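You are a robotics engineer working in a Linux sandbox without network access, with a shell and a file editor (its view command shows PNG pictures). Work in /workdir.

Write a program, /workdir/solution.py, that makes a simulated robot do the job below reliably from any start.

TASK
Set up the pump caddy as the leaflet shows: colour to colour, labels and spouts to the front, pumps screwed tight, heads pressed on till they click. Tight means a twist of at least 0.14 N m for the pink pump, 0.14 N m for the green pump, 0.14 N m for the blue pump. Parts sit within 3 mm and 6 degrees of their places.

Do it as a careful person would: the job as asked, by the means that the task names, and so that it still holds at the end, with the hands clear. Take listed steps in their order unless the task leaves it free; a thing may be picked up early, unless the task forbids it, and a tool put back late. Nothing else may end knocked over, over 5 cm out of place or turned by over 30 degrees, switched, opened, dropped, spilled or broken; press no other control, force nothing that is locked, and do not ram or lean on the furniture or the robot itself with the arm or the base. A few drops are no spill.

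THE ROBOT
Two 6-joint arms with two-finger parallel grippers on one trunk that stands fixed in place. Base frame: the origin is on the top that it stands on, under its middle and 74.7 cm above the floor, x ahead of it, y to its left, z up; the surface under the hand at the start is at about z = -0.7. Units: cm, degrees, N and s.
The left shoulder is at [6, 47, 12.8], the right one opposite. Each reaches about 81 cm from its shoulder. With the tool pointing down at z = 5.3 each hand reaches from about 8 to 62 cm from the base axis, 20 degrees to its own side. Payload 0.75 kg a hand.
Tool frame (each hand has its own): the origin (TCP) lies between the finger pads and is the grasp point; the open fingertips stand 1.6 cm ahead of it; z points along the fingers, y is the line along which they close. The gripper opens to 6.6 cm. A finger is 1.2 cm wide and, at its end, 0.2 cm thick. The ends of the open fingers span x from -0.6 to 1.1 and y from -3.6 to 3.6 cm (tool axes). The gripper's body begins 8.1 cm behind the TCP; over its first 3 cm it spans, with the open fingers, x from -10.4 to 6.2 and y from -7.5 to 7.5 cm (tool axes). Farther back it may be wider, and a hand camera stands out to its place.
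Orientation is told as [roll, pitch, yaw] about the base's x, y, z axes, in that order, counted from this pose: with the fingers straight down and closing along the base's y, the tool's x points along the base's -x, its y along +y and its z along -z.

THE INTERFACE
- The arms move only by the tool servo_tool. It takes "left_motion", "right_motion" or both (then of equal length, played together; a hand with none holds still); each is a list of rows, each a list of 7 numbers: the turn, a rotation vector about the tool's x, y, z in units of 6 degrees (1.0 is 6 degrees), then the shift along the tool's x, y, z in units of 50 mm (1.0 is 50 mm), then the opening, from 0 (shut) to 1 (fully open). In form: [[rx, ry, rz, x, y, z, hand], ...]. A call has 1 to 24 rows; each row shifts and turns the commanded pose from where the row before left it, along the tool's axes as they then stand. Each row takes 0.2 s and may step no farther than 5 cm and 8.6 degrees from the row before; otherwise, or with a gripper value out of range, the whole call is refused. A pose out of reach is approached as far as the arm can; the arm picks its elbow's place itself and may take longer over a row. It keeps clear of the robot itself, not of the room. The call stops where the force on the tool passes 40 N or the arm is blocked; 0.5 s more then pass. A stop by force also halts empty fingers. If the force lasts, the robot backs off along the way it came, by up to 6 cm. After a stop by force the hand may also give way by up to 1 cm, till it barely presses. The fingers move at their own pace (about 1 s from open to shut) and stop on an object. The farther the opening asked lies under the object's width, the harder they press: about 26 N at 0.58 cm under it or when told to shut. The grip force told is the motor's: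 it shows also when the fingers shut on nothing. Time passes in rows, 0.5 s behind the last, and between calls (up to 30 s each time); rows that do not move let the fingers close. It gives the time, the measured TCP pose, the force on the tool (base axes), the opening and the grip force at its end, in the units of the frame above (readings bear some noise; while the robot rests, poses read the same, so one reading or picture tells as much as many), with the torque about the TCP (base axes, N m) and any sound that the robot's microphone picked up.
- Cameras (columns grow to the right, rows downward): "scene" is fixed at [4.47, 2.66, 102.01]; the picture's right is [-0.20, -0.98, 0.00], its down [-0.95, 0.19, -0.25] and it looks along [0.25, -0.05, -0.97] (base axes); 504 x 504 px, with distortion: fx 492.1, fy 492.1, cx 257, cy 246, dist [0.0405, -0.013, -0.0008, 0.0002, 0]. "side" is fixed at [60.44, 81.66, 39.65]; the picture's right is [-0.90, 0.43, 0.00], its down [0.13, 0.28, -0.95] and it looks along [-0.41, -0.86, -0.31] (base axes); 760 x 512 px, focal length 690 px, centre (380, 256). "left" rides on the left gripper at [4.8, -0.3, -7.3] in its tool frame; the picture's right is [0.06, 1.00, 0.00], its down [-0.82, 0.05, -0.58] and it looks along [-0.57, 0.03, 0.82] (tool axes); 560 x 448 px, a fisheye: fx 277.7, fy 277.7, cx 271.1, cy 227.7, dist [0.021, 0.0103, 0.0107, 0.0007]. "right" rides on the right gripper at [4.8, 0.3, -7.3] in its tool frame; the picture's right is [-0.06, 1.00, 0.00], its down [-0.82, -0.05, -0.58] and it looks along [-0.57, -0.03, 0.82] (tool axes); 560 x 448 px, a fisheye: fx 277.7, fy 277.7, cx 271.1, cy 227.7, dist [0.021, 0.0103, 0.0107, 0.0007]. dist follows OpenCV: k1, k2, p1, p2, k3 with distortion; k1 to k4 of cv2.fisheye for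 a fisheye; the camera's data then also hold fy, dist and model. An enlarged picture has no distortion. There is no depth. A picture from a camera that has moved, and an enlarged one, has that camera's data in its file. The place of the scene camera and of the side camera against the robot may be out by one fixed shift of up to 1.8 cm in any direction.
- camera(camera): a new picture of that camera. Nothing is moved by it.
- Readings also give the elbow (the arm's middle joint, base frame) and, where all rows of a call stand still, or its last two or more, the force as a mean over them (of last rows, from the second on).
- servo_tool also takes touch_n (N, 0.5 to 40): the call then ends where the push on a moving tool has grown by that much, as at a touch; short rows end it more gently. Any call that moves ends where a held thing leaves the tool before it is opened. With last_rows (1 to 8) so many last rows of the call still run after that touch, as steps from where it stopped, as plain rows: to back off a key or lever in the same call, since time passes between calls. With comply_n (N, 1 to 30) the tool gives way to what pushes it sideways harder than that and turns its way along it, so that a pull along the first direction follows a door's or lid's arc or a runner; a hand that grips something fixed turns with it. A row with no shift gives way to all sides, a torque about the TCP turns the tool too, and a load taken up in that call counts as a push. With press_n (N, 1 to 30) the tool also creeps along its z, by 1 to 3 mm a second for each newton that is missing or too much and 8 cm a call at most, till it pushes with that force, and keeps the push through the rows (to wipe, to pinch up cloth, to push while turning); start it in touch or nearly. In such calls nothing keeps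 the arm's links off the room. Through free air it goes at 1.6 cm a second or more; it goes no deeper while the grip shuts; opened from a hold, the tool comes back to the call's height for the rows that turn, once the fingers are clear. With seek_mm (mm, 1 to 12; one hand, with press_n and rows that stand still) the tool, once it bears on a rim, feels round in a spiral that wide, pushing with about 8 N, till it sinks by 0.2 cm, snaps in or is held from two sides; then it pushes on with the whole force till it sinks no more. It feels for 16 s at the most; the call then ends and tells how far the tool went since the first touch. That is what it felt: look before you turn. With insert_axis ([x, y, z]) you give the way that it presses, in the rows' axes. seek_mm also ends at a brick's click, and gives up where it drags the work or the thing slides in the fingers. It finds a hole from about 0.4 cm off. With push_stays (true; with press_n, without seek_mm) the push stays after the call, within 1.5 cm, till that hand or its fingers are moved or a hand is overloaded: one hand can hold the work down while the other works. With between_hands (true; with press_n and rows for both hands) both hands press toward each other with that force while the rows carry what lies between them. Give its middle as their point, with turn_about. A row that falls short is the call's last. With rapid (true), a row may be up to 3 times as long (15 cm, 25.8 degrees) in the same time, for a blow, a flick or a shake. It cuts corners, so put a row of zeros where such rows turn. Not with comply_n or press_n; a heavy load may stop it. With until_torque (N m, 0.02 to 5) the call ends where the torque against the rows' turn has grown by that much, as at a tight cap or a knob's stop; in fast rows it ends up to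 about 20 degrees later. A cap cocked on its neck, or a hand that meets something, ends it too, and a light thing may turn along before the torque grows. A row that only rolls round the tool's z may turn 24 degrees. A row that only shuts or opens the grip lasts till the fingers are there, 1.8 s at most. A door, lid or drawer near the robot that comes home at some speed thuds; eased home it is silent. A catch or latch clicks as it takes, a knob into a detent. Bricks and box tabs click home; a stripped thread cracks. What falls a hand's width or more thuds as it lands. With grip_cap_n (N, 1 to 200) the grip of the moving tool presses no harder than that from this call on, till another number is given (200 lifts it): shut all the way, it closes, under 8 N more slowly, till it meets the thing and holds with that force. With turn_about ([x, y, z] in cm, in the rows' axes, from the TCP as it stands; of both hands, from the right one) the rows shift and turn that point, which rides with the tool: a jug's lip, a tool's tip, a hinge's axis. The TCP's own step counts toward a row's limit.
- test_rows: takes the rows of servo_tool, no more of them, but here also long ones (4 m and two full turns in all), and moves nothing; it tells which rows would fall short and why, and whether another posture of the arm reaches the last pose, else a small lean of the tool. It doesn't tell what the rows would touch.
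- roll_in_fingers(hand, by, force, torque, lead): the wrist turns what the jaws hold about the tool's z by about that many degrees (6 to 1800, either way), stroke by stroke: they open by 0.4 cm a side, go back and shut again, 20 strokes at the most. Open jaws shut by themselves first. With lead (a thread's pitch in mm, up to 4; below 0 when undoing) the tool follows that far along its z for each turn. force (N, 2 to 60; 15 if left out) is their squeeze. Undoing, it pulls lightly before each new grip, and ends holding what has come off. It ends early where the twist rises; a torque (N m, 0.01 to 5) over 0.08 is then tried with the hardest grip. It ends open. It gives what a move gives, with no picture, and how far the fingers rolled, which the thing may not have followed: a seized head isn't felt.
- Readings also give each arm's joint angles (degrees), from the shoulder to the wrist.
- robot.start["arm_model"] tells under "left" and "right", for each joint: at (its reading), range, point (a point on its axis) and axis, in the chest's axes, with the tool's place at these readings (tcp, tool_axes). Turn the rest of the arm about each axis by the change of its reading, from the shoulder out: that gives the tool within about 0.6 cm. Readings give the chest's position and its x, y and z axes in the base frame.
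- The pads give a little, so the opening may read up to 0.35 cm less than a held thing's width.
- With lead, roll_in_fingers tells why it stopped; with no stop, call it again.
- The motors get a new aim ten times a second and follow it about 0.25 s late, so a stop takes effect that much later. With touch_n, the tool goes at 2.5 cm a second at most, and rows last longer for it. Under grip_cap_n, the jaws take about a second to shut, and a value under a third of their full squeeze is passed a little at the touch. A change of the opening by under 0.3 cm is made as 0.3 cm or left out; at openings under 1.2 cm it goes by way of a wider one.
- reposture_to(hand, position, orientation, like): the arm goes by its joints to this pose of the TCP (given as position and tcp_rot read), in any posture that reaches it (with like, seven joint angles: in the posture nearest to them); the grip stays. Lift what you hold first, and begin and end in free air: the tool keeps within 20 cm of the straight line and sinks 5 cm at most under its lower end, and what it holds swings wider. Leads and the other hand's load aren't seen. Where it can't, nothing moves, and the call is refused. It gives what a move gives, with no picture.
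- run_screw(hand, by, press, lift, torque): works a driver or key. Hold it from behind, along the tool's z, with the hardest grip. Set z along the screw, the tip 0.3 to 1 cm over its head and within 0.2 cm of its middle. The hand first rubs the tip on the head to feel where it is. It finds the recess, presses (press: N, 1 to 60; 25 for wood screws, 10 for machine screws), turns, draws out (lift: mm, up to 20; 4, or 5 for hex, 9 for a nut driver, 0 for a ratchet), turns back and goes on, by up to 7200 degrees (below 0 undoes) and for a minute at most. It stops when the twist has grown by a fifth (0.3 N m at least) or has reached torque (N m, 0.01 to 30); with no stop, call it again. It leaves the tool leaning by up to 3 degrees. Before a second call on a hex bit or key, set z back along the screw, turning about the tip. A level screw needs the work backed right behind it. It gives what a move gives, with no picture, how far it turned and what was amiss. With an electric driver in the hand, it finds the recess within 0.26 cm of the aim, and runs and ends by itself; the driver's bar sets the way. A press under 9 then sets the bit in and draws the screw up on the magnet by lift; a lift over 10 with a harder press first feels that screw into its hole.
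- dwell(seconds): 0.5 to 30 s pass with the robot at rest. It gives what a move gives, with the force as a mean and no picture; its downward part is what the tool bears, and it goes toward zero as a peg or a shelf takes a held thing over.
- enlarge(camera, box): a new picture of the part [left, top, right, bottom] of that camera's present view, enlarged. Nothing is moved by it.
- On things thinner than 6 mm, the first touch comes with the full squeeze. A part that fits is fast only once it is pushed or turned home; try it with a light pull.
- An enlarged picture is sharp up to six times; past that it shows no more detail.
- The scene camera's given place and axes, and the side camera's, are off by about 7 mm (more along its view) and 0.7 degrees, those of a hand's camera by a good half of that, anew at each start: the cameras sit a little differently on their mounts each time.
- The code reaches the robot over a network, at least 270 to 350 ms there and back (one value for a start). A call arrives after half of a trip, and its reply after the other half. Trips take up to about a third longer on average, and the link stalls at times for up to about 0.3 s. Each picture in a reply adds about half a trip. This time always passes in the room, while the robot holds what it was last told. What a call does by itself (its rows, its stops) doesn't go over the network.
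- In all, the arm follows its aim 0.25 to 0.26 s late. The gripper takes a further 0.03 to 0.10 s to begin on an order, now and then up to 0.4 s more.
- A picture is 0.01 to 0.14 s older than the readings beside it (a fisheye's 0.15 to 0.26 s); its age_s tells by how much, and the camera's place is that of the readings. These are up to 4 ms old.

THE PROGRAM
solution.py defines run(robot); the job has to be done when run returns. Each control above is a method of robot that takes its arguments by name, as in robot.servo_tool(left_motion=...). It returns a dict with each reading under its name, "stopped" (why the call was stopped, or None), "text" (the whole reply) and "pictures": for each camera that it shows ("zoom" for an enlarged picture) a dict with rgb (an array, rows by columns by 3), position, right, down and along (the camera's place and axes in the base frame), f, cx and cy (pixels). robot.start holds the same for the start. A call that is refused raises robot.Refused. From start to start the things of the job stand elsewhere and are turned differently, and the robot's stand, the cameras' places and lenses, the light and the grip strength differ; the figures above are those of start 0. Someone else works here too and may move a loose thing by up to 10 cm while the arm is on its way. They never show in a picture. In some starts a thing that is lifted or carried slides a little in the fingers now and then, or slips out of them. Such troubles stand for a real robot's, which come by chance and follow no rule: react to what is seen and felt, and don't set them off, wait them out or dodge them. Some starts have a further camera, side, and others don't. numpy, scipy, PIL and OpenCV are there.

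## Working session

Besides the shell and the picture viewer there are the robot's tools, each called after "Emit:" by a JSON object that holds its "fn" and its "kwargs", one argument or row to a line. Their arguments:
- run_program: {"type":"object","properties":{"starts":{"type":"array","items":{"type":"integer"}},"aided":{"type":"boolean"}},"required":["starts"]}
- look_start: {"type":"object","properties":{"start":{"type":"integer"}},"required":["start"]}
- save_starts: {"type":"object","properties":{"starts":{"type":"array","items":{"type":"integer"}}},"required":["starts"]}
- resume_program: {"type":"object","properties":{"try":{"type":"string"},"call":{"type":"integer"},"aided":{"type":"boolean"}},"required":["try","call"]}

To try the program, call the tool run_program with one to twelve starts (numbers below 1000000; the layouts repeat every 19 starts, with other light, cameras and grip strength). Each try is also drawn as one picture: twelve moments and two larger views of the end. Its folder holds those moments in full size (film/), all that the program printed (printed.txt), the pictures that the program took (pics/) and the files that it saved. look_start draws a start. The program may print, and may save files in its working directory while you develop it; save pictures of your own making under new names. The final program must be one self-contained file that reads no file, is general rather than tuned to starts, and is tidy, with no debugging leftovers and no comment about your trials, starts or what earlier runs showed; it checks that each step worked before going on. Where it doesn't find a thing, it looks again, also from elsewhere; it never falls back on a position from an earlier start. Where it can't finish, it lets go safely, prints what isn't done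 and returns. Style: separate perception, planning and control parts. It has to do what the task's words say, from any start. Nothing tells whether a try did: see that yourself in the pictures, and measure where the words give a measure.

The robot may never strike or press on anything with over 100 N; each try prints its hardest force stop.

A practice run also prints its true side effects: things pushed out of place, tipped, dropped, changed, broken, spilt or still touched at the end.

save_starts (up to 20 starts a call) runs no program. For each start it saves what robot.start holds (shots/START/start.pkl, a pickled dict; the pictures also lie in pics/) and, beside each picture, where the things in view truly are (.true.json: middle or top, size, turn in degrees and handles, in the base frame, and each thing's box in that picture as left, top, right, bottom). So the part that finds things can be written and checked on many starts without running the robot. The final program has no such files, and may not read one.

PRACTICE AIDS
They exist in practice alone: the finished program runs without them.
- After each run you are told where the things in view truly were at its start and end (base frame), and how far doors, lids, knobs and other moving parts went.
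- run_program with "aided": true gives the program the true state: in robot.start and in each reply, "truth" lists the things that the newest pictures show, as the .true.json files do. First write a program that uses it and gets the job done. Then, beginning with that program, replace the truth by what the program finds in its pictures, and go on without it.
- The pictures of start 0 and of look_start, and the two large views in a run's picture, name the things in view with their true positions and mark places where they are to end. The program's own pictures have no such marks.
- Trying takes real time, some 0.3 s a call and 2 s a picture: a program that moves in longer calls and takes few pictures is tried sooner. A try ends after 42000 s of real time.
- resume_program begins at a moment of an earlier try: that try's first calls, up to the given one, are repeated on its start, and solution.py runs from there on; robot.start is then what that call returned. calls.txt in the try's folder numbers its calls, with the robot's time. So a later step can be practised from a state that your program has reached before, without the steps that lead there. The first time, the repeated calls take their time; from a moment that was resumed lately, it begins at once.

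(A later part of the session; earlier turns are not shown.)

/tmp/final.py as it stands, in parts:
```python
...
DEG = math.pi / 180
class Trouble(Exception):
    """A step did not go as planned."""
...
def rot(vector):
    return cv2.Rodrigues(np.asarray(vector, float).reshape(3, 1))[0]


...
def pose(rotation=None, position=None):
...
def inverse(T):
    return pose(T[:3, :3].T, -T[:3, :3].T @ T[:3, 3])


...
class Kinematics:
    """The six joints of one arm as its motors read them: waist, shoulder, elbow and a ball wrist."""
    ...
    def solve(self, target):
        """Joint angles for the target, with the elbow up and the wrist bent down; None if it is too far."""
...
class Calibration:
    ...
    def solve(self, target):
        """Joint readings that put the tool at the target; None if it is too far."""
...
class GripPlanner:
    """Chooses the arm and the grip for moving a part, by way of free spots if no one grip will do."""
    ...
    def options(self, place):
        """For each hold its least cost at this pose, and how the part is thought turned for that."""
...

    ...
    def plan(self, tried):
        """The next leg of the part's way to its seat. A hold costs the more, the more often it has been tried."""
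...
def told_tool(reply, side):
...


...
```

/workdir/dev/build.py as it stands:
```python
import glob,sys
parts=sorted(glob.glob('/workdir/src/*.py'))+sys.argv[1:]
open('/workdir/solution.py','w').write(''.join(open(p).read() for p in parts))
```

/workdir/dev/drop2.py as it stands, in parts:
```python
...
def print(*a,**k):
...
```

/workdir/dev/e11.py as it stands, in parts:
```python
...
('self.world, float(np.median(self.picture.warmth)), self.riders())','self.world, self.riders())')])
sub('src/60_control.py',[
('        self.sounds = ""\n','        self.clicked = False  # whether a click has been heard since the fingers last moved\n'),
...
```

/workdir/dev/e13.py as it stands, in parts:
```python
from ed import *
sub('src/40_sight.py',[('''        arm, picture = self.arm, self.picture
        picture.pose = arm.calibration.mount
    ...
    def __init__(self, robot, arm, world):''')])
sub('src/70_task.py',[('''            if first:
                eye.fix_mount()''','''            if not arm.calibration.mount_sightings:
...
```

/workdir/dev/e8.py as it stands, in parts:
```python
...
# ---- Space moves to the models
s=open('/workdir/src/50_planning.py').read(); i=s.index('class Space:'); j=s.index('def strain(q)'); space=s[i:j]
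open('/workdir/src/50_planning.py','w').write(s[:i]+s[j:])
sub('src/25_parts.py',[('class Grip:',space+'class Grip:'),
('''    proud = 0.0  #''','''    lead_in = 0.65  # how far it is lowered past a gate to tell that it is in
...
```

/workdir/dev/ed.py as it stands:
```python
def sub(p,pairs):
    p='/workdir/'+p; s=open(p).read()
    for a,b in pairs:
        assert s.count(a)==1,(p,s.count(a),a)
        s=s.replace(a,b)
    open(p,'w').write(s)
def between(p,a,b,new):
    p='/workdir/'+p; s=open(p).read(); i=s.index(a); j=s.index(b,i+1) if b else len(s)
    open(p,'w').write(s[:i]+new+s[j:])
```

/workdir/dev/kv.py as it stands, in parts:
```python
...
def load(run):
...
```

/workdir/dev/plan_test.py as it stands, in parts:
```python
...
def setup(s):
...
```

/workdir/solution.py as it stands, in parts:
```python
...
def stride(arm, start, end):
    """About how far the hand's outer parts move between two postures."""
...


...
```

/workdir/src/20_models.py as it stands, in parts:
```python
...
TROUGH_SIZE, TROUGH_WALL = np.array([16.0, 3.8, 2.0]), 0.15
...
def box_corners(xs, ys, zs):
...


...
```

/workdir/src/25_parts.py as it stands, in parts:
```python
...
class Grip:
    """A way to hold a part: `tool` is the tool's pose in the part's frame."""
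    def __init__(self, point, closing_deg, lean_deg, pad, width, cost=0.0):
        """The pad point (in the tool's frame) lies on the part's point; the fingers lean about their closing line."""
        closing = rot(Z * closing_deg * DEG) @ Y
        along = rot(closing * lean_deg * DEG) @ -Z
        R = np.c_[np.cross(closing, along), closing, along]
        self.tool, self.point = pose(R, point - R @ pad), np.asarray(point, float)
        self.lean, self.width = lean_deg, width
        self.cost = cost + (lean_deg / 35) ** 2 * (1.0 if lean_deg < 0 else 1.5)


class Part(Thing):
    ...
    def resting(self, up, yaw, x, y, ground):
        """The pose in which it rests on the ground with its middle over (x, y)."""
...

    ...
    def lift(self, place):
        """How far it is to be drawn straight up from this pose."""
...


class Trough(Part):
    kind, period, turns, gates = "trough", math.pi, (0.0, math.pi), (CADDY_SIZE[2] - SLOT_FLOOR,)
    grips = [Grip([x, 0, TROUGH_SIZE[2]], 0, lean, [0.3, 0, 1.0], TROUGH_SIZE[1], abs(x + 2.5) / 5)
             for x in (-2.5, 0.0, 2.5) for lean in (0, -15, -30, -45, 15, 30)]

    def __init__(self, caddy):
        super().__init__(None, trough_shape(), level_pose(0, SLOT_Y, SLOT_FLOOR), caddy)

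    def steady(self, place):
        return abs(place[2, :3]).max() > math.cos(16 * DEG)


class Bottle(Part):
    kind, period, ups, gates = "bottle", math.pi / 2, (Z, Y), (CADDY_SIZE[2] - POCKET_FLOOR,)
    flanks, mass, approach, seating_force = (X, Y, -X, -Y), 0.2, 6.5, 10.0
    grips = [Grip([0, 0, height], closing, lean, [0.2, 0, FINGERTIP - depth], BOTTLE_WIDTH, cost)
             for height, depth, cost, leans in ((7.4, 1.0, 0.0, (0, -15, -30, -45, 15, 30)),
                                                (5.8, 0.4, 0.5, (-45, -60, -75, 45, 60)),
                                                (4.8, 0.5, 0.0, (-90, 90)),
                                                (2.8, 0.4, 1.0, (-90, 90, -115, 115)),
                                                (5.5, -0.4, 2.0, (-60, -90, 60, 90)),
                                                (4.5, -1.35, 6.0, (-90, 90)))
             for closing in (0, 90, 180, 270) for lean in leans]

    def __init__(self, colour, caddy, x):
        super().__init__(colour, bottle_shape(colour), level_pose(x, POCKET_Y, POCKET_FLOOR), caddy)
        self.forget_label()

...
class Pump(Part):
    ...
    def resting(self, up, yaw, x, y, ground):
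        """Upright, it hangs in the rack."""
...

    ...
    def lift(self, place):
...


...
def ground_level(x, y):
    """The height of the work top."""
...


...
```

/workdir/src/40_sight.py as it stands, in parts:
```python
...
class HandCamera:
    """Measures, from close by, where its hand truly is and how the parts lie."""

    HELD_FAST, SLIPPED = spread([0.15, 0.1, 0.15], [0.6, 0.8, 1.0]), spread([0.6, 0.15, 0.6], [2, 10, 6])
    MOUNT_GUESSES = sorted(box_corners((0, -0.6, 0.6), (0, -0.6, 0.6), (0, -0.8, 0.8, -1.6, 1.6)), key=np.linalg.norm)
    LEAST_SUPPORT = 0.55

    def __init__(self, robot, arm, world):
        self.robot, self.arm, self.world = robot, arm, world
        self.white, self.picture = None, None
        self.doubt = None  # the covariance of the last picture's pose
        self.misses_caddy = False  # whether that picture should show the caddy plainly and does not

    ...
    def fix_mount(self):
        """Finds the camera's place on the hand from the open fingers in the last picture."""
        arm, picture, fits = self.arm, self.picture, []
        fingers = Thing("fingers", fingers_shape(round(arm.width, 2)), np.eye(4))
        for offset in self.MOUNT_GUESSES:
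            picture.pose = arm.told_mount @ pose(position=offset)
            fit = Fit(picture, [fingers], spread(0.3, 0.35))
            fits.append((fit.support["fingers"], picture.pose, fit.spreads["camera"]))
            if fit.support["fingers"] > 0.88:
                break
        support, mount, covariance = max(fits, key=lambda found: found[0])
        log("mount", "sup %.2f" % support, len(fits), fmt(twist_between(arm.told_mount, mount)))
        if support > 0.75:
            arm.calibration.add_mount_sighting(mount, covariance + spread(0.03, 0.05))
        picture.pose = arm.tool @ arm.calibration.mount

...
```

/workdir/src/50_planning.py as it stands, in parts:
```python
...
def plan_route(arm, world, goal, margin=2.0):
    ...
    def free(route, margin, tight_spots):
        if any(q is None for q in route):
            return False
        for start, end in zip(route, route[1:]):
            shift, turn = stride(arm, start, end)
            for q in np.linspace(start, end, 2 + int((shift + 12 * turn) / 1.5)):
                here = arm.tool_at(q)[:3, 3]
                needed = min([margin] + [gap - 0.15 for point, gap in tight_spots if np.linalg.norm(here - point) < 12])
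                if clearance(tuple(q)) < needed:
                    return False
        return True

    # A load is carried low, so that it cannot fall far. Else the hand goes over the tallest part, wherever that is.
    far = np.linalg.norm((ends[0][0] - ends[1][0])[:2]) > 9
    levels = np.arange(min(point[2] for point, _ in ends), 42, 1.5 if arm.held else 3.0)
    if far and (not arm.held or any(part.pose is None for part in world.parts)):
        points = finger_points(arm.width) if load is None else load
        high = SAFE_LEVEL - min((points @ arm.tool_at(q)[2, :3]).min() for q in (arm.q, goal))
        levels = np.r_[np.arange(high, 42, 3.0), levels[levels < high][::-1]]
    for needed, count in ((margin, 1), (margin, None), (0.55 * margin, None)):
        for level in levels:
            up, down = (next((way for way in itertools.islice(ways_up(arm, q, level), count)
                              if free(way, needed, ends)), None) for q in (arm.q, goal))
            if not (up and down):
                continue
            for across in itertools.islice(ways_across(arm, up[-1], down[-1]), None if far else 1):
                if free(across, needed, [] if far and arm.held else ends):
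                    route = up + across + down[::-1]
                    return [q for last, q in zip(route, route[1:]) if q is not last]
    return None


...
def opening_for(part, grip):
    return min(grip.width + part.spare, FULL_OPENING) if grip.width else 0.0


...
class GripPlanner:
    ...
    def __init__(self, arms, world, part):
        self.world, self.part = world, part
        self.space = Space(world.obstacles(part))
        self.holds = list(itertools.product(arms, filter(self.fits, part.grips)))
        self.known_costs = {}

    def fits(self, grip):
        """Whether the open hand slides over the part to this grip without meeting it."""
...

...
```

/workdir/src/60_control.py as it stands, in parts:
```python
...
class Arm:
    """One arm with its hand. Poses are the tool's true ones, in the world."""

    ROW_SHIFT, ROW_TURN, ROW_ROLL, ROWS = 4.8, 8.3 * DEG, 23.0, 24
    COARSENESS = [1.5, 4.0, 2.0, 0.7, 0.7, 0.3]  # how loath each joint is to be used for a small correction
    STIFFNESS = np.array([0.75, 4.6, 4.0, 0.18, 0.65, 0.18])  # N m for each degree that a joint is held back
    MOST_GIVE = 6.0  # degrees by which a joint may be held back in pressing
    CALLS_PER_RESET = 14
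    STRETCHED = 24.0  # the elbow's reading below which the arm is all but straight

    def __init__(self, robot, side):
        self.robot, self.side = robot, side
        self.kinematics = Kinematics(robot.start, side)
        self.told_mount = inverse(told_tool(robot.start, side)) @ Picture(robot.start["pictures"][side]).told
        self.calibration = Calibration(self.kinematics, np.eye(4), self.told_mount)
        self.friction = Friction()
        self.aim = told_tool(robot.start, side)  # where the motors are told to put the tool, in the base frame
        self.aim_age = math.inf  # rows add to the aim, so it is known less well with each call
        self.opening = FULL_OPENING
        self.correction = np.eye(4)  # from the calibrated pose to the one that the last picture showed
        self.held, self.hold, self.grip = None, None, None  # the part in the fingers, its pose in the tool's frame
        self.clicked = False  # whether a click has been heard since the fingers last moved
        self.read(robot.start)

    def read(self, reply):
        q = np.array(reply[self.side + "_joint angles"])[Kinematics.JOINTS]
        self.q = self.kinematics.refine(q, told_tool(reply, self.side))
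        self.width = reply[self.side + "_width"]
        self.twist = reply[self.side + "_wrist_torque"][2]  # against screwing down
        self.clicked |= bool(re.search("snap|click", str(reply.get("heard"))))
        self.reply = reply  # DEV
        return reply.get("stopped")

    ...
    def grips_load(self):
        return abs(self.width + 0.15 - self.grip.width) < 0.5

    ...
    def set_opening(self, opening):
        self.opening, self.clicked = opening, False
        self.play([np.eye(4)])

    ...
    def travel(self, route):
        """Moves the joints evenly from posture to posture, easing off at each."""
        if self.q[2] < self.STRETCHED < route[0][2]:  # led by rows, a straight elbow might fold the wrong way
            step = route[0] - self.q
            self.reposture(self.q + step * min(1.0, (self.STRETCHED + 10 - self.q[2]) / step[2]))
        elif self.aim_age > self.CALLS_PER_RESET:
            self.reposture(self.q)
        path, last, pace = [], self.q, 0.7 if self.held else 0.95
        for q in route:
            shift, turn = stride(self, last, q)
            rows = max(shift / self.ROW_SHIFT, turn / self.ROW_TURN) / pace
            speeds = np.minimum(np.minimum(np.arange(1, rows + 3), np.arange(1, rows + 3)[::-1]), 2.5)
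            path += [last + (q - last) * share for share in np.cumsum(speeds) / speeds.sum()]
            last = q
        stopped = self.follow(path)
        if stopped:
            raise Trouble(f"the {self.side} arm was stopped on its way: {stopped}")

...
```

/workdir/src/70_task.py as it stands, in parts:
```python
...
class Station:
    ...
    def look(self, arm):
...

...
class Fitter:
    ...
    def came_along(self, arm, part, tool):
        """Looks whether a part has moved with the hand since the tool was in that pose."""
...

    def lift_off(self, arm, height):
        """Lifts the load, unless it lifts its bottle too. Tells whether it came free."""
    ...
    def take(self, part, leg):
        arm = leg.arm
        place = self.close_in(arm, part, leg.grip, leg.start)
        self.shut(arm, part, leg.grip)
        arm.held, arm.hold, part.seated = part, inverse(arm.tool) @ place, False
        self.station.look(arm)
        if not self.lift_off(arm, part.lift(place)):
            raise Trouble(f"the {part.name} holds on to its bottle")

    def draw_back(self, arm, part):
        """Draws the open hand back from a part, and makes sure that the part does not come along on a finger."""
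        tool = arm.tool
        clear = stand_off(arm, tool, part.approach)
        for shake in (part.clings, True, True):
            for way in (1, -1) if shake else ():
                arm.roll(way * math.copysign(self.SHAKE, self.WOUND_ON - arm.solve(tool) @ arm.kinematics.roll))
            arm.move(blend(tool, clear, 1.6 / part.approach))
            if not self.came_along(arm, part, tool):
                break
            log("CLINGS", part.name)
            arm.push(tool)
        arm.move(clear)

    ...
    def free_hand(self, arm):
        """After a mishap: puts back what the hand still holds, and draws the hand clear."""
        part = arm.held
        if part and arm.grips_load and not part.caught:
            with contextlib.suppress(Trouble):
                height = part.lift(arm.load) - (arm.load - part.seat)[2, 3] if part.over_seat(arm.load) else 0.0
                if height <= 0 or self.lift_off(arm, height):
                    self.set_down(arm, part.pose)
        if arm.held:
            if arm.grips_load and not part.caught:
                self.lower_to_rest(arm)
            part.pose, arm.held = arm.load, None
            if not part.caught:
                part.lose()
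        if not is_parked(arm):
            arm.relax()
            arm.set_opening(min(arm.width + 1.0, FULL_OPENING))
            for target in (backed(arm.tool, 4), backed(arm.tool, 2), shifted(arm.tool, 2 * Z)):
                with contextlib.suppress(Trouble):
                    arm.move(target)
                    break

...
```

```bash
cd /workdir/dev && python3 - <<'E'
from ed import *
sub('src/40_sight.py',[('''            if fit.support["fingers"] > 0.88:
                break
''',''),('support, len(fits), fmt','support, fmt'),('if support > 0.75:\n            arm.cal','if support > 0.8:\n            arm.cal'),
('sorted(box_corners((0, -0.6, 0.6), (0, -0.6, 0.6), (0, -0.8, 0.8, -1.6, 1.6)), key=np.linalg.norm)','box_corners((-0.6, 0, 0.6), (-0.6, 0, 0.6), (-1.6, -0.8, 0, 0.8, 1.6))  # in the camera\'s frame')])
E
cat t27.py; cat plan_test.py | head -40; grep -E "blue bottle" ../runs/027_start402/log.txt | grep -E "LEG|DROP|examine|TROUBLE" | cut -c1-150 | head; grep calib ../runs/027_start402/log.txt | cut -c1-200
```

```text
# random dropped poses: does the planner find a way?
from plan_test import *
kind,seed,N=sys.argv[1],int(sys.argv[2]),int(sys.argv[3]); rng=np.random.default_rng(seed); fails=0
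for n in range(N):
    s=rng.integers(19); W,arms=setup(s)
    step={'t':0,'b':1,'e':1,'p':2,'h':3,'u':3}[kind]
    for q in sum(W.steps[:step],[]): q.pose=q.seat; q.seated=True
    p=W.steps[step][rng.integers(len(W.steps[step]))]
    for q in W.steps[step]:
        if q is not p and (q.seat[0,3]>p.seat[0,3])==(step==1): q.pose=q.seat; q.seated=True
    sp=Space(W.obstacles(p))
    while 1:
        x,y=(rng.uniform(-42,18),rng.uniform(-18,22)) if step<2 else (rng.uniform(-15,28),rng.uniform(-10,16))
        up={'t':Z,'b':Y,'e':unit([1,1,0]),'p':p.ups[-1],'h':p.flanks[rng.integers(2)] if kind=='h' else 0,'u':-Z}[kind]
        p.pose=p.resting(up,rng.uniform(0,6.3),x,y,ground_level(x,y))
        if sp.clearance(apply(p.pose,p.shape.skin))>-0.05: break
    txt='L%d %s (%.0f,%.0f) yaw %.0f: '%(s,p.name,x,y,heading(p.pose[:3,2 if kind in 'bep' else 1])/DEG); t0=time.time()
    for k in range(5):
        p.label_known=p.upright
        try: leg=GripPlanner(arms,W,p).plan({})
        except Trouble as t: txt+='FAIL'; fails+=1; break
        txt+='%s%d@%.1f/%.1f%s'%(leg.arm.side[0].upper(),leg.grip.lean,leg.grip.point[2],leg.cost,'' if leg.final else '>(%d,%d)'%tuple(leg.end[:2,3])); p.pose=leg.end
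        if leg.final: break
    if 'FAIL' in txt or k>1 or len(sys.argv)>4: print(txt,'%.0fs'%(time.time()-t0),flush=True)
print('fails',fails,'of',N)
from dv import *
NAMES={'pink bottle':'pink shampoo bottle','green bottle':'green conditioner bottle','blue bottle':'blue body wash bottle','trough':'drip trough'}
def tname(n): return NAMES.get(n) or (n if n.endswith('pump') else n.replace('head','pump head'))
class FakeRobot:
    def __init__(s,start): s.start=start
def setup(s):
    start=pickle.load(open(f'../shots/{s}/start.pkl','rb')); T={}
    for f in glob.glob(f'../shots/{s}/pics/*.true.json'):
        for t in json.load(open(f))['things']: T[t['name']]=t
    P=[T[c+' pump'] for c in COLOURS]; m=np.mean([t['centre'] for t in P],0); C=level_pose(*m[:2],m[2]-6.22,P[0]['yaw']*DEG)@level_pose(-25.5,-4.06,0); W=World(COLOURS,inverse(C))
    for p in W.parts:
        t=T.get(tname(p.name))
        if t is None: print('missing',p.name); continue
        R=rot(Z*t['yaw']*DEG)
        if t['tilt']>45: R=R@rot(X*math.pi/2)
        v=p.shape.vertices; p.pose=W.base@pose(R,t['centre']-R@((v.min(0)+v.max(0))/2))
    W.add_rack(); arms=[Arm(FakeRobot(start),side) for side in SIDES]
    for a in arms: a.calibration=Calibration(a.kinematics,W.base,a.told_mount); a.q=PARKED.copy()
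    return W,arms
if __name__=='__main__':
  for s in map(int,sys.argv[1:]):
    W,arms=setup(s); out=[]; t0=time.time()
    for p in W.parts:
        if p.pose is None: p.pose=p.seat; p.seated=True; continue
        txt=p.name[0]+p.kind[0]+':'
        for k in range(4):
            p.label_known=p.upright
            try: leg=GripPlanner(arms,W,p).plan({})
            except Trouble as t: txt+='FAIL'; break
            txt+='%s%d/%.1f%s'%(leg.arm.side[0].upper(),leg.grip.lean,leg.cost,'' if leg.final else '>(%d,%d)'%tuple(leg.end[:2,3])); p.pose=leg.end
            if leg.final: break
        p.pose=p.seat; p.seated=True; out.append(txt)
    print(s,' '.join(out),'%.0fs'%(time.time()-t0),flush=True)
[146 270] LEG blue bottle left lean -30 at [ 0.00  0.00  7.40] cost 0.93 True [ 7.20  2.65  0.80]
[158 298] DROP blue bottle [  7.17   2.71  11.01]
[159 300] TROUBLE blue bottle the left arm was stopped on its way: dropped
[172 324] examine blue bottle (array([-2.18,  9.37,  2.57]), array([-0.01,  1.00, -0.03]))
[172 324] TROUBLE blue bottle no arm can bring the blue bottle to its place
[184 358] examine blue bottle (array([-2.18,  9.40,  2.59]), array([-0.01,  1.00, -0.04]))
[184 358] TROUBLE blue bottle no arm can bring the blue bottle to its place
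[196 392] examine blue bottle (array([-2.20,  9.43,  2.65]), array([-0.01,  1.00, -0.05]))
[196 392] TROUBLE blue bottle no arm can bring the blue bottle to its place
[360 717] TROUBLE blue bottle no arm can bring the blue bottle to its place
[32 57] calib [ 0.59 -0.39 -0.37 -4.19  0.12  0.47  0.00  0.17 -0.04 -0.05 -0.18 -0.00] [ 0.48  0.27 -1.27  0.00  0.00 -0.01] [ 0.29  0.44 -0.39 -0.00 -0.00 -0.01]
[48 99] calib [-0.21 -0.16  0.07  0.84  0.15  0.33  0.00  0.10  0.02 -0.07  0.10 -0.00] [-0.40  0.99  0.32  0.00 -0.00  0.00] [ 0.30 -0.06 -0.41 -0.00  0.00  0.00]
```

```bash
cd /workdir/dev && cat > t44.py <<'E'
from plan_test import *
W,arms=setup(3); print('base',W.base[:3,3],[a.shoulder for a in arms])
W.trough.pose=W.trough.seat; W.trough.seated=True
p=W.bottles[2]
for yaw in (0,math.pi):
    p.pose=p.resting(Y,yaw,-2.2,14.6,0); print(p.pose[:3,3],p.pose[:3,2])
    g=GripPlanner(arms,W,p); takes,_=g.options(p.pose)
    print([(a.side[0],gr.lean,gr.point[2],round(t,1)) for (a,gr),t in zip(g.holds,takes) if t<99])
    try: leg=g.plan({}); print(leg.cost,leg.grip.lean,leg.end[:3,3])
    except Trouble as t: print(t)
E
python3 t44.py; (timeout 500 python3 t27.py b 1 40 > /tmp/b.txt &) ; timeout 500 python3 t27.py t 1 150 | cut -c1-100 | tail -30; cat /tmp/b.txt | cut -c1-130
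```

```text
base [ -1.77 -28.22  -0.58] [array([-48.87, -23.03,  12.21]), array([ 45.11, -21.39,  12.21])]
[-2.20 19.85  2.42] [ 0.00 -1.00  0.00]
[]
no arm can bring the blue bottle to its place
[-2.20  9.35  2.42] [ 0.00  1.00  0.00]
[]
no arm can bring the blue bottle to its place
L10 trough (-21,4) yaw 161: FAIL 1s
L13 trough (-7,-15) yaw 109: FAIL 1s
L5 trough (-17,1) yaw 19: FAIL 1s
L10 trough (7,-9) yaw -91: FAIL 1s
L7 trough (6,-9) yaw -98: FAIL 1s
L6 trough (-6,-9) yaw 92: FAIL 1s
L17 trough (-26,9) yaw -163: FAIL 6s
L7 trough (-1,-18) yaw 85: FAIL 1s
L7 trough (-7,-9) yaw -100: FAIL 1s
fails 9 of 150
L1 pink bottle (-32,21) yaw 96: FAIL 8s
L17 pink bottle (-13,18) yaw 63: L-90@4.8/8.8>(-23,-3)L-45@5.8/3.9>(-21,1)L0@7.4/0.0 9s
```

```bash
cd /workdir/dev && python3 - <<'E'
from ed import *
sub('src/25_parts.py',[('''    grips = [Grip([x, 0, TROUGH_SIZE[2]], 0, lean, [0.3, 0, 1.0], TROUGH_SIZE[1], abs(x + 2.5) / 5)
             for x in (-2.5, 0.0, 2.5) for lean in (0, -15, -30, -45, 15, 30)]
''','''    grips = [Grip([x, side * (TROUGH_SIZE[1] - width) / 2, TROUGH_SIZE[2]], 0, lean, [0.3, 0, 1.0], width,
                  cost + abs(x + 2.5) / 5)
             for side, width, cost, xs in ((0, TROUGH_SIZE[1], 0.0, (-2.5, 0.0, 2.5)),
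                                           (1, TROUGH_WALL, 4.0, (0.0,)), (-1, TROUGH_WALL, 4.0, (0.0,)))
             for x in xs for lean in (0, -15, -30, -45, 15, 30)]
'''),
("(2.8, 0.4, 1.0, (-90, 90, -115, 115)),","(2.8, 0.4, 1.0, (-90, 90, -115, 115, -135, 135)),"),
('''        self.lean, self.width = lean_deg, width
''','''        self.lean, self.width = lean_deg, width
        self.pinch = width < 0.5  # on a wall so thin that the opening does not tell whether it is held
''')])
sub('src/50_planning.py',[("FULL_OPENING) if grip.width else 0.0","FULL_OPENING)"),
('''filter(self.fits, part.grips)))''','''[grip for grip in part.grips if grip.pinch or self.fits(grip)]))''')])
sub('src/60_control.py',[('''        self.clicked = False  # whether a click has been heard since the fingers last moved
''','''        self.clicked, self.emptied = False, False  # since the fingers last moved: a click heard, the load lost
'''),
('''        self.reply = reply  # DEV
''','''        self.emptied |= "left the tool" in str(reply.get("stopped"))
        self.reply = reply  # DEV
'''),
("return abs(self.width + 0.15 - self.grip.width) < 0.5","return abs(self.width + 0.15 - self.grip.width) < 0.5 and not self.emptied"),
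("self.opening, self.clicked = opening, False","self.opening, self.clicked, self.emptied = opening, False, False")])
sub('src/70_task.py',[('''        arm.held, arm.hold, part.seated = part, inverse(arm.tool) @ place, False
        self.station.look(arm)
        if not self.lift_off(arm, part.lift(place)):
            raise Trouble(f"the {part.name} holds on to its bottle")
''','''        tool = arm.tool
        arm.held, arm.hold, part.seated = part, inverse(tool) @ place, False
        self.station.look(arm)
        if not self.lift_off(arm, part.lift(place)):
            raise Trouble(f"the {part.name} holds on to its bottle")
        if leg.grip.pinch and not self.came_along(arm, part, tool):
            arm.emptied = True
            raise Trouble(f"the {part.name} has not come with the fingers")
''')])
E
python3 t44.py; (timeout 500 python3 t27.py b 1 40 > /tmp/b.txt &) ; timeout 500 python3 t27.py t 1 150 | cut -c1-100 | tail -30; cat /tmp/b.txt | cut -c1-130; grep -h "left the tool" ../runs/02[2-6]*/log.txt | grep TROUBLE | cut -c1-110
```

```text
base [ -1.77 -28.22  -0.58] [array([-48.87, -23.03,  12.21]), array([ 45.11, -21.39,  12.21])]
[-2.20 19.85  2.42] [ 0.00 -1.00  0.00]
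[]
no arm can bring the blue bottle to its place
[-2.20  9.35  2.42] [ 0.00  1.00  0.00]
[('l', -135, np.float64(2.8), np.float64(2.0)), ('r', -135, np.float64(2.8), np.float64(2.0))]
15.173255014121338 -135 [-18.38   2.45   2.42]
L10 trough (-21,4) yaw 161: FAIL 2s
L13 trough (-7,-15) yaw 109: FAIL 89s
L17 trough (-26,9) yaw -163: FAIL 6s
L7 trough (-1,-18) yaw 85: FAIL 2s
fails 4 of 150
L1 pink bottle (-32,21) yaw 96: FAIL 13s
L17 pink bottle (-13,18) yaw 63: L-90@4.8/8.8>(-23,-3)L-45@5.8/3.9>(-21,1)L0@7.4/0.0 10s
L11 blue bottle (-29,18) yaw -84: L-90@4.8/9.1>(-30,-2)L-45@5.8/4.5>(9,16)R0@7.4/0.0 8s
L2 pink bottle (-22,17) yaw 61: L-90@4.8/8.9>(-21,-4)L-45@5.8/3.9>(-21,-5)L0@7.4/0.0 11s
L12 pink bottle (6,13) yaw -120: R-90@4.8/9.7>(4,15)L-45@5.8/4.5>(-16,12)L-15@7.4/0.2 8s
L0 blue bottle (-15,15) yaw -70: L-90@5.5/12.0>(-26,6)L-75@5.8/5.8>(9,16)R0@7.4/0.0 11s
L10 green bottle (7,12) yaw -44: R90@2.8/10.6>(-6,16)R-45@5.8/4.5>(-1,16)R0@7.4/0.0 9s
ails 1 of 40
[61 126] TROUBLE trough the left hand was stopped: stopped in row 4 (left hand): the held thing left the tool;
[105 208] TROUBLE blue bottle the left arm was stopped on its way: stopped in row 13 (left hand): the held thi
[123 238] TROUBLE green bottle the left arm was stopped on its way: stopped in row 11 (left hand): the held th
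[64 130] TROUBLE trough the right hand was stopped: stopped in row 4 (right hand): the held thing left the too
[86 166] TROUBLE trough the right arm was stopped on its way: stopped in row 9 (right hand): the held thing le
[98 197] TROUBLE blue bottle the left arm was stopped on its way: stopped in row 6 (left hand): the held thing
[98 211] TROUBLE blue bottle the left arm was stopped on its way: stopped in row 21 (left hand): the held thin
[128 276] TROUBLE blue bottle the right hand was stopped: stopped in row 4 (right hand): the held thing left t
[177 356] TROUBLE pink bottle the left arm was stopped on its way: stopped in row 8 (left hand): the held thin
```

```bash
cd /workdir/dev && python3 - <<'E'
from ed import *
sub('src/70_task.py',[('''            arm.emptied = True
''','')])
E
cat > t44.py <<'E'
from plan_test import *
for s,x,y,yaw in ((10,-21,4,161),(17,-26,9,-163),(7,-1,-18,85),(13,-7,-15,109)):
    W,arms=setup(s); p=W.trough
    p.pose=p.resting(Z,(yaw-90)*DEG,x,y,ground_level(x,y)); print(s,'base',W.base[:3,3],[b.pose[:2,3] for b in W.bottles])
    g=GripPlanner(arms,W,p); takes,_=g.options(p.pose)
    print([(a.side[0],gr.lean,float(gr.point[0]),gr.pinch,round(float(t),1)) for (a,gr),t in zip(g.holds,takes) if t<99][:6])
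E
python3 t44.py
```

```text
10 base [ -2.98 -26.77  -0.78] [array([-29.56,  11.24]), array([-16.79,   3.11]), array([-29.78,  -9.36])]
[]
17 base [  0.98 -30.61  -0.28] [array([-17.93,   3.98]), array([-26.04,  -4.65]), array([-29.50, -16.11])]
[('l', 0, -2.5, np.False_, 0.2), ('l', -15, -2.5, np.False_, 0.5), ('l', 15, -2.5, np.False_, 0.0), ('l', 30, -2.5, np.False_, 0.4), ('l', 0, 0.0, np.False_, 0.0), ('l', -15, 0.0, np.False_, 0.2)]
7 base [ -1.79 -27.12  -0.88] [array([-18.64,  17.41]), array([-26.48,  -6.59]), array([-16.55,  10.44])]
[]
13 base [ -2.90 -25.35  -0.38] [array([-19.29, -16.66]), array([-29.02,   9.16]), array([-20.19,   7.23])]
[('l', 0, 0.0, True, 0.9), ('l', -15, 0.0, True, 0.9), ('l', 15, 0.0, True, 0.7), ('r', 0, 0.0, True, 1.3), ('r', 15, 0.0, True, 1.0), ('r', 30, 0.0, True, 2.3)]
```

```bash
cd /workdir/dev && python3 - <<'E'
from ed import *
sub('src/25_parts.py',[('''((0, TROUGH_SIZE[1], 0.0, (-2.5, 0.0, 2.5)),
''','''((0, TROUGH_SIZE[1], 0.0, (-2.5, 0.0, 2.5)), (0, TROUGH_SIZE[1], 3.0, (-6, 6)),
''')])
sub('src/50_planning.py',[('''[gap - 0.15 for point''','''[gap for point'''),
('''    for needed, count in ((margin, 1), (margin, None), (0.55 * margin, None)):
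''','''    for needed, slack, count in ((margin, 0.15, 1), (margin, 0.15, None), (0.55 * margin, 0.4, None)):
        tight_spots = [(point, gap - slack) for point, gap in ends]
'''),("if free(way, needed, ends))","if free(way, needed, tight_spots))"),("far and arm.held else ends):","far and arm.held else tight_spots):")])
E
cat >> t44.py <<'E'
    t=time.time()
    if s!=13:
      try: leg=g.plan({}); print(leg.cost,leg.grip.lean,leg.grip.point,leg.end[:3,3])
      except Trouble as e: print(e)
E
python3 t44.py | grep -v '^\['; grep -B8 -A3 "no free way" ../runs/027_start404/log.txt | cut -c1-170;  grep -B6 -A3 -E "stopped.*(40|force)" ../runs/027_start411/log.txt | cut -c1-190 | head -30
```

```text
10 base [ -2.98 -26.77  -0.78] [array([-29.56,  11.24]), array([-16.79,   3.11]), array([-29.78,  -9.36])]
3.80071043416095 0 [-6.00  0.00  2.00] [ 0.00 -3.43  2.60]
17 base [  0.98 -30.61  -0.28] [array([-17.93,   3.98]), array([-26.04,  -4.65]), array([-29.50, -16.11])]
0.27264960274547034 0 [-2.50  0.00  2.00] [ 0.00 -3.43  2.60]
7 base [ -1.79 -27.12  -0.88] [array([-18.64,  17.41]), array([-26.48,  -6.59]), array([-16.55,  10.44])]
no arm can bring the trough to its place
13 base [ -2.90 -25.35  -0.38] [array([-19.29, -16.66]), array([-29.02,   9.16]), array([-20.19,   7.23])]
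[179 357] push left [-0.15 -0.01 -0.46 -0.18 -0.30  0.13] F [-1.7, -2.0, 13.6] w 4.7
[183 361] fix left sup 0.74 n 7 [-0.03  0.03  0.01  0.05  0.04  0.04]
[183 361] measure blue bottle sup 0.74 n 128 [-0.61  1.10 -0.64 -0.02 -0.13 -0.34] at [-20.85 -16.10  -0.59]
[183 361] measure blue bottle sup 0.85 n 148 [-0.63  1.11 -0.93 -0.12 -0.19 -0.09] at [-20.86 -16.08  -0.88]
[183 361] measure blue bottle sup 0.84 n 146 [-0.61  1.10 -0.94 -0.23 -0.26 -0.30] at [-20.85 -16.10  -0.89]
[183 361] along? blue bottle [-0.63  1.11 -0.93]
[185 364] fix left sup 0.73 n 28 [-0.02  0.01  0.02  0.10 -0.04  0.01]
[185 364] measure blue bottle sup 0.95 n 124 [ 0.05 -0.11 -0.08 -0.10 -0.09 -0.69] at [-20.87 -16.06  -0.87]
[185 364] TROUBLE blue bottle the left arm has no free way
[193 380] measure caddy sup 0.98 n 429 [-0.01  0.00  0.00 -0.00  0.00 -0.02] at [-0.01  0.00  0.00]
[196 388] fix left sup 0.91 n 201 [-0.02  0.01 -0.02  0.01 -0.08  0.07]
[196 388] measure trough sup 0.99 n 112 [-0.00 -0.00  0.06 -0.05 -0.10 -0.01] at [-0.05 -3.39  2.66]
[132 244] push left [ 0.18 -0.02 -0.12  0.05 -0.31 -0.12] F [-10.9, -15.2, -2.8] w 6.6
[133 245] push left [ 0.09 -0.09 -0.10  0.10 -0.06 -0.11] F [-7.1, -10.3, -0.6] w 6.6
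[133 245] settled 0 [ 0.09 -0.09 -0.10  0.10 -0.06 -0.11]
[134 248] gripped blue bottle 4.74 26.6
[135 248] measure blue bottle sup 0.89 n 273 [ 0.03  0.03 -0.01 -0.16 -0.54  0.09] at [-13.83  15.89  -0.12]
[135 248] fix right sup 0.00 n 0 [ 0.00  0.00  0.00  0.00  0.00  0.00]
[137 252] stopped stopped in row 7 (right hand): the force on the tool passed its limit at 40 N (the readings are from after the stop); the commanded pose is now the me
[137 252] TROUBLE blue bottle the right arm was stopped on its way: stopped in row 7 (right hand): the force on the tool passed its limit at 40 N (the readings are from after the stop); the 
[139 256] DROP blue bottle [-13.91  16.00   2.58]
[148 271] measure caddy sup 0.88 n 385 [ 0.00 -0.00 -0.00 -0.00  0.00  0.01] at [ 0.00 -0.00 -0.00]
[149 271] measure blue bottle sup 0.93 n 183 [-0.09 -0.05  0.04 -0.19  0.42  1.00] at [-14.16  16.56   0.04]
```

```bash
cd /workdir/dev && grep -E "^\[1(2[4-9]|3[0-7]) " ../runs/027_start411/log.txt | grep -E "LEG|examine" | cut -c1-170; python3 - <<'E'
from kv import *
L,K=load('027_start411')
for c in range(128,140):
    o=L[c][2]
    if 'right_contact_force' in o and L[c][0]!='camera': print(c,L[c][0],len(L[c][1].get('right_motion',[])),o['right_position'],o['right_contact_force'],o['right_joint angles'])
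E
python3 kv.py 027_start411 2 420 0 131,135
```

```text
[127 233] LEG blue bottle right lean -30 at [ 0.00  0.00  7.40] cost 1.26 True [ 7.20  2.65  0.80]
128 servo_tool 16 [43.02, 4.22, 14.85] [9.3, 16.2, 2.9] [58.3, 40.2, 0.0, 49.5, -14.9, 63.0, 32.3]
130 servo_tool 4 [43.92, 4.85, 13.33] [-9.1, -13.4, -3.2] [57.9, 42.9, 0.0, 47.6, -15.1, 61.9, 31.9]
132 servo_tool 11 [45.76, 5.94, 9.78] [-10.9, -15.2, -2.8] [56.9, 50.0, 0.0, 41.1, -14.4, 61.4, 31.3]
133 servo_tool 4 [46.21, 6.06, 8.98] [-7.1, -10.3, -0.6] [56.6, 51.7, 0.0, 39.3, -14.3, 61.6, 30.9]
134 servo_tool 1 [46.25, 6.04, 8.8] [-9.7, -14.1, -0.3] [56.6, 52.0, 0.0, 39.1, -14.3, 61.6, 31.1]
136 servo_tool 4 [46.12, 6.01, 10.56] [-10.5, -16.4, -4.6] [56.6, 51.9, 0.0, 35.8, -13.6, 65.2, 29.9]
137 servo_tool 15 [44.18, 4.37, 9.14] [-8.9, -14.3, -3.7] [58.0, 49.2, 0.0, 42.5, -16.2, 67.2, 37.4]
138 reposture_to 0 [44.19, 4.36, 9.11] [4.8, 7.0, -1.2] [58.0, 49.2, 0.0, 42.4, -16.2, 67.3, 37.4]
139 servo_tool 8 [46.32, 6.08, 11.5] [-7.8, -9.9, -2.4] [56.5, 51.7, 0.0, 34.8, -13.8, 65.6, 29.9]
```

```bash
cd /workdir/dev && python3 - <<'E'
from kv import *
L,K=load('027_start411')
k=Kinematics(L[0][2],'right'); T=told_tool(L[136][2],'right')
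for r in L[137][1]['right_motion']:
    T=T@pose(rot(np.array(r[:3])*6*DEG),np.array(r[3:6])*5); print(T[:3,3],k.solve(T))
print(L[137][2]['text'][:500])
E
grep -l "passed its limit" ../runs/0{17,2[1-7]}*/log.txt ../runs/025*/printed.txt
```

```text
[ 46.07   5.97  10.82] [ 56.55  51.83  35.38 -13.41  65.81  29.58]
[ 46.07   5.96  11.57] [ 56.55  52.01  33.60 -13.25  67.36  29.17]
[ 46.06   5.95  11.94] [ 56.55  52.09  32.73 -13.17  68.13  28.96]
[ 45.27   5.39  15.21] [ 57.14  46.88  36.96 -14.25  67.54  31.86]
[ 43.96   4.28  15.66] [ 58.06  42.70  43.50 -16.00  67.11  37.13]
[ 42.23   2.60  16.10] [ 59.22  37.39  51.89 -18.19  66.47  43.71]
[ 40.41   0.63  16.40] [ 60.37  32.04  60.38 -20.39  65.77  50.30]
[38.55 -1.62 16.54] [ 61.52  26.67  68.95 -22.58  65.04  56.89]
[36.66 -4.14 16.51] [ 62.67  21.29  77.55 -24.77  64.28  63.47]
[34.76 -6.91 16.30] [ 63.82  15.90  86.18 -26.95  63.52  70.05]
[32.89 -9.90 15.90] [ 64.97  10.51  94.82 -29.13  62.74  76.62]
[ 31.42 -12.45  15.45] [ 65.89   6.19 101.75 -30.87  62.12  81.87]
[ 30.70 -13.76  15.17] [ 66.35   4.03 105.22 -31.74  61.81  84.49]
[ 30.70 -13.76  15.17] [ 66.35   4.03 105.22 -31.74  61.81  84.49]
[ 30.70 -13.76  15.17] [ 66.35   4.03 105.22 -31.74  61.81  84.49]
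time_s: 251.8
left_position: [26.46, 56.0, 27.6]
left_tcp_rot: [-0.2, -0.2, -0.2]
left_contact_force: [-0.6, 0.3, 0.4]
left_wrist_torque: [-0.04, -0.01, 0.02]
left_width: 6.6
left_grip_force: 0.1
left_joint angles: [-23.9, -24.9, 0.0, 105.2, 0.2, 99.7, -24.1]
left_elbow: [-0.6, 44.12, 42.51]
right_position: [44.18, 4.37, 9.14]
right_tcp_rot: [-0.7, -26.4, 24.2]
right_contact_force: [-8.9, -14.3, -3.7]
right_wrist_torque: [-0.08, 0.01, 0.02]
right_width: 4.74
right_grip_force: 26.6
right_joint an
../runs/021_start97/log.txt
../runs/022_start193/log.txt
../runs/024_start213/log.txt
../runs/027_start411/log.txt
```

View /workdir/v/a.png

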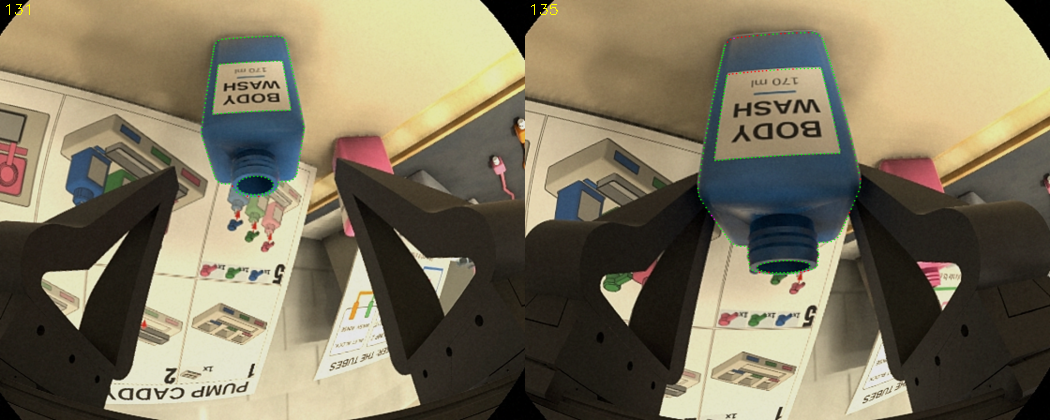

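```bash
cd /workdir/dev && for r in 024_start213 021_start97; do grep -B3 "stopped.*passed its limit" ../runs/$r/log.txt | cut -c1-160 | head -5; done; python3 - <<'E'
from kv import *
for run in ('024_start213','021_start97'):
  L,K=load(run)
  for c,l in enumerate(L):
    if 'passed its limit' in str(l[2].get('stopped')):
        side='left' if 'left_motion' in l[1] else 'right'; prev=[x[2] for x in L[:c] if side+'_position' in x[2]][-1]
        print(run,c,side,len(l[1][side+'_motion']),prev[side+'_position'],prev[side+'_joint angles'],prev[side+'_contact_force'],'->',l[2][side+'_position'],l[2][side+'_joint angles'],l[2]['stopped'][:200])
E
```

```text
[579 1063] press 14 left [-0.06  0.07  0.12  0.60  0.01 -0.09] F [-1.4, -2.2, 15.6] give [-0.08  1.69  1.07  0.69  0.22 -0.00] 
[580 1064] press 18 left [-0.04  0.09  0.12  0.51 -0.33 -0.09] F [1.2, 0.1, 21.7] give [-0.11  2.17  1.38  0.88  0.28 -0.00] 
[581 1066] press 22 left [-0.20  0.27  0.08  0.98 -0.05 -0.11] F [-4.7, -9.6, 19.4] give [-0.13  2.66  1.68  1.08  0.34 -0.00] 
[582 1068] stopped stopped in row 4 (right hand): the force on the tool passed its limit at 40 N (the readings are from after the stop); the commanded pose is n
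--
[797 1571] press 18 left [ 0.20 -0.02 -0.02 -0.74 -0.33  0.14] F [-2.1, -2.6, 21.0] give [-0.09  2.03  1.37 -1.24  0.16  0.00] 
[798 1573] press 22 left [ 0.22 -0.04 -0.02 -0.82 -0.40  0.15] F [-0.7, -7.6, 25.7] give [-0.11  2.48  1.68 -1.51  0.19  0.01] 
[799 1574] press 26 left [ 0.16 -0.03  0.00 -1.23 -0.50  0.32] F [1.2, -11.3, 32.8] give [-0.14  2.93  1.99 -1.79  0.23  0.01] 
[800 1576] stopped stopped in row 3 (left hand): the force on the tool passed its limit at 40 N (the readings are from after the stop); the commanded pose is no
024_start213 582 right 4 [32.66, 1.09, 15.88] [61.7, 42.2, 0.0, 38.6, -1.8, 96.9, -123.7] [-4.7, -9.6, 19.4] -> [32.77, 1.29, 15.89] [61.7, 42.1, 0.0, 38.8, -1.8, 96.1, -123.6] stopped in row 4 (right hand): the force on the tool passed its limit at 40 N (the readings are from after the stop); the commanded pose is now the measured one
024_start213 602 right 4 [32.9, 1.39, 15.88] [61.6, 43.3, 0.0, 36.6, -2.0, 97.4, -123.7] [8.2, 9.6, 30.3] -> [32.88, 1.38, 15.8] [61.6, 43.1, 0.0, 37.1, -1.8, 97.1, -123.6] stopped in row 2 (right hand): the force on the tool passed its limit at 40 N (the readings are from after the stop); the commanded pose is now the measured one
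021_start97 800 left 4 [31.01, 1.82, 15.94] [60.2, 32.1, 0.0, 56.4, 2.2, 89.6, -123.7] [1.2, -11.3, 32.8] -> [31.0, 1.81, 15.96] [60.2, 32.1, 0.0, 56.4, 2.2, 89.6, -123.7] stopped in row 3 (left hand): the force on the tool passed its limit at 40 N (the readings are from after the stop); the commanded pose is now the measured one
```

```bash
cd /workdir/dev && python3 - <<'E'
from ed import *
sub('src/60_control.py',[('''        path, last, pace = [], self.q, 0.7 if self.held else 0.95
        for q in route:
            shift, turn = stride(self, last, q)
''','''        path, last = [], self.q
        for q in route:
            shift, turn = stride(self, last, q)
            pace = (0.7 if self.held else 0.95) * (0.6 if min(last[2], q[2]) < self.FAR_OUT else 1.0)
'''),
('''    STRETCHED = 24.0  # the elbow's reading below which the arm is all but straight
''','''    STRETCHED = 24.0  # the elbow's reading below which the arm is all but straight
    FAR_OUT = 42.0  # and below which a brisk move reads as a large force on the tool
''')])
E
cat > pinch.py <<'E'

_gp_init=GripPlanner.__init__
def _pinch_init(self,arms,world,part):
    if part.kind=='trough' and AGAIN['trough']:
        for g in part.grips:
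            if g.pinch and g.cost>3: g.cost-=6.5
    _gp_init(self,arms,world,part)
GripPlanner.__init__=_pinch_init
E
cd .. && python3 dev/build.py dev/rec.py dev/drop2.py dev/pinch.py && cd dev && python3 plan_test.py 0 3 14
```

```text
0 tt:R0/0.1 pb:L0/0.0 gb:L-15/0.2 bb:L-75/8.7>(-21,-5)L-30/2.0 pp:R-15/0.8 gp:R-15/0.3 bp:R0/0.1 ph:R0/5.3>(7,16)R-15/0.9 gh:R0/0.9 bh:R0/0.5 24s
3 tt:L0/0.1 pb:L0/0.0 gb:R-15/1.3 bb:L-30/1.7 pp:R-30/0.9 gp:R-15/0.3 bp:R0/0.1 ph:R0/5.2>(7,16)R-15/1.0 gh:R0/0.9 bh:R0/0.5 21s
14 tt:R0/0.1 pb:L45/4.4>(-16,-16)L0/0.0 gb:L0/0.4 bb:L-15/0.5 pp:R-30/1.0 gp:R-15/0.3 bp:R0/0.1 ph:R-15/5.4>(0,16)L-15/0.7 gh:R0/1.4 bh:R0/0.4 25s
```

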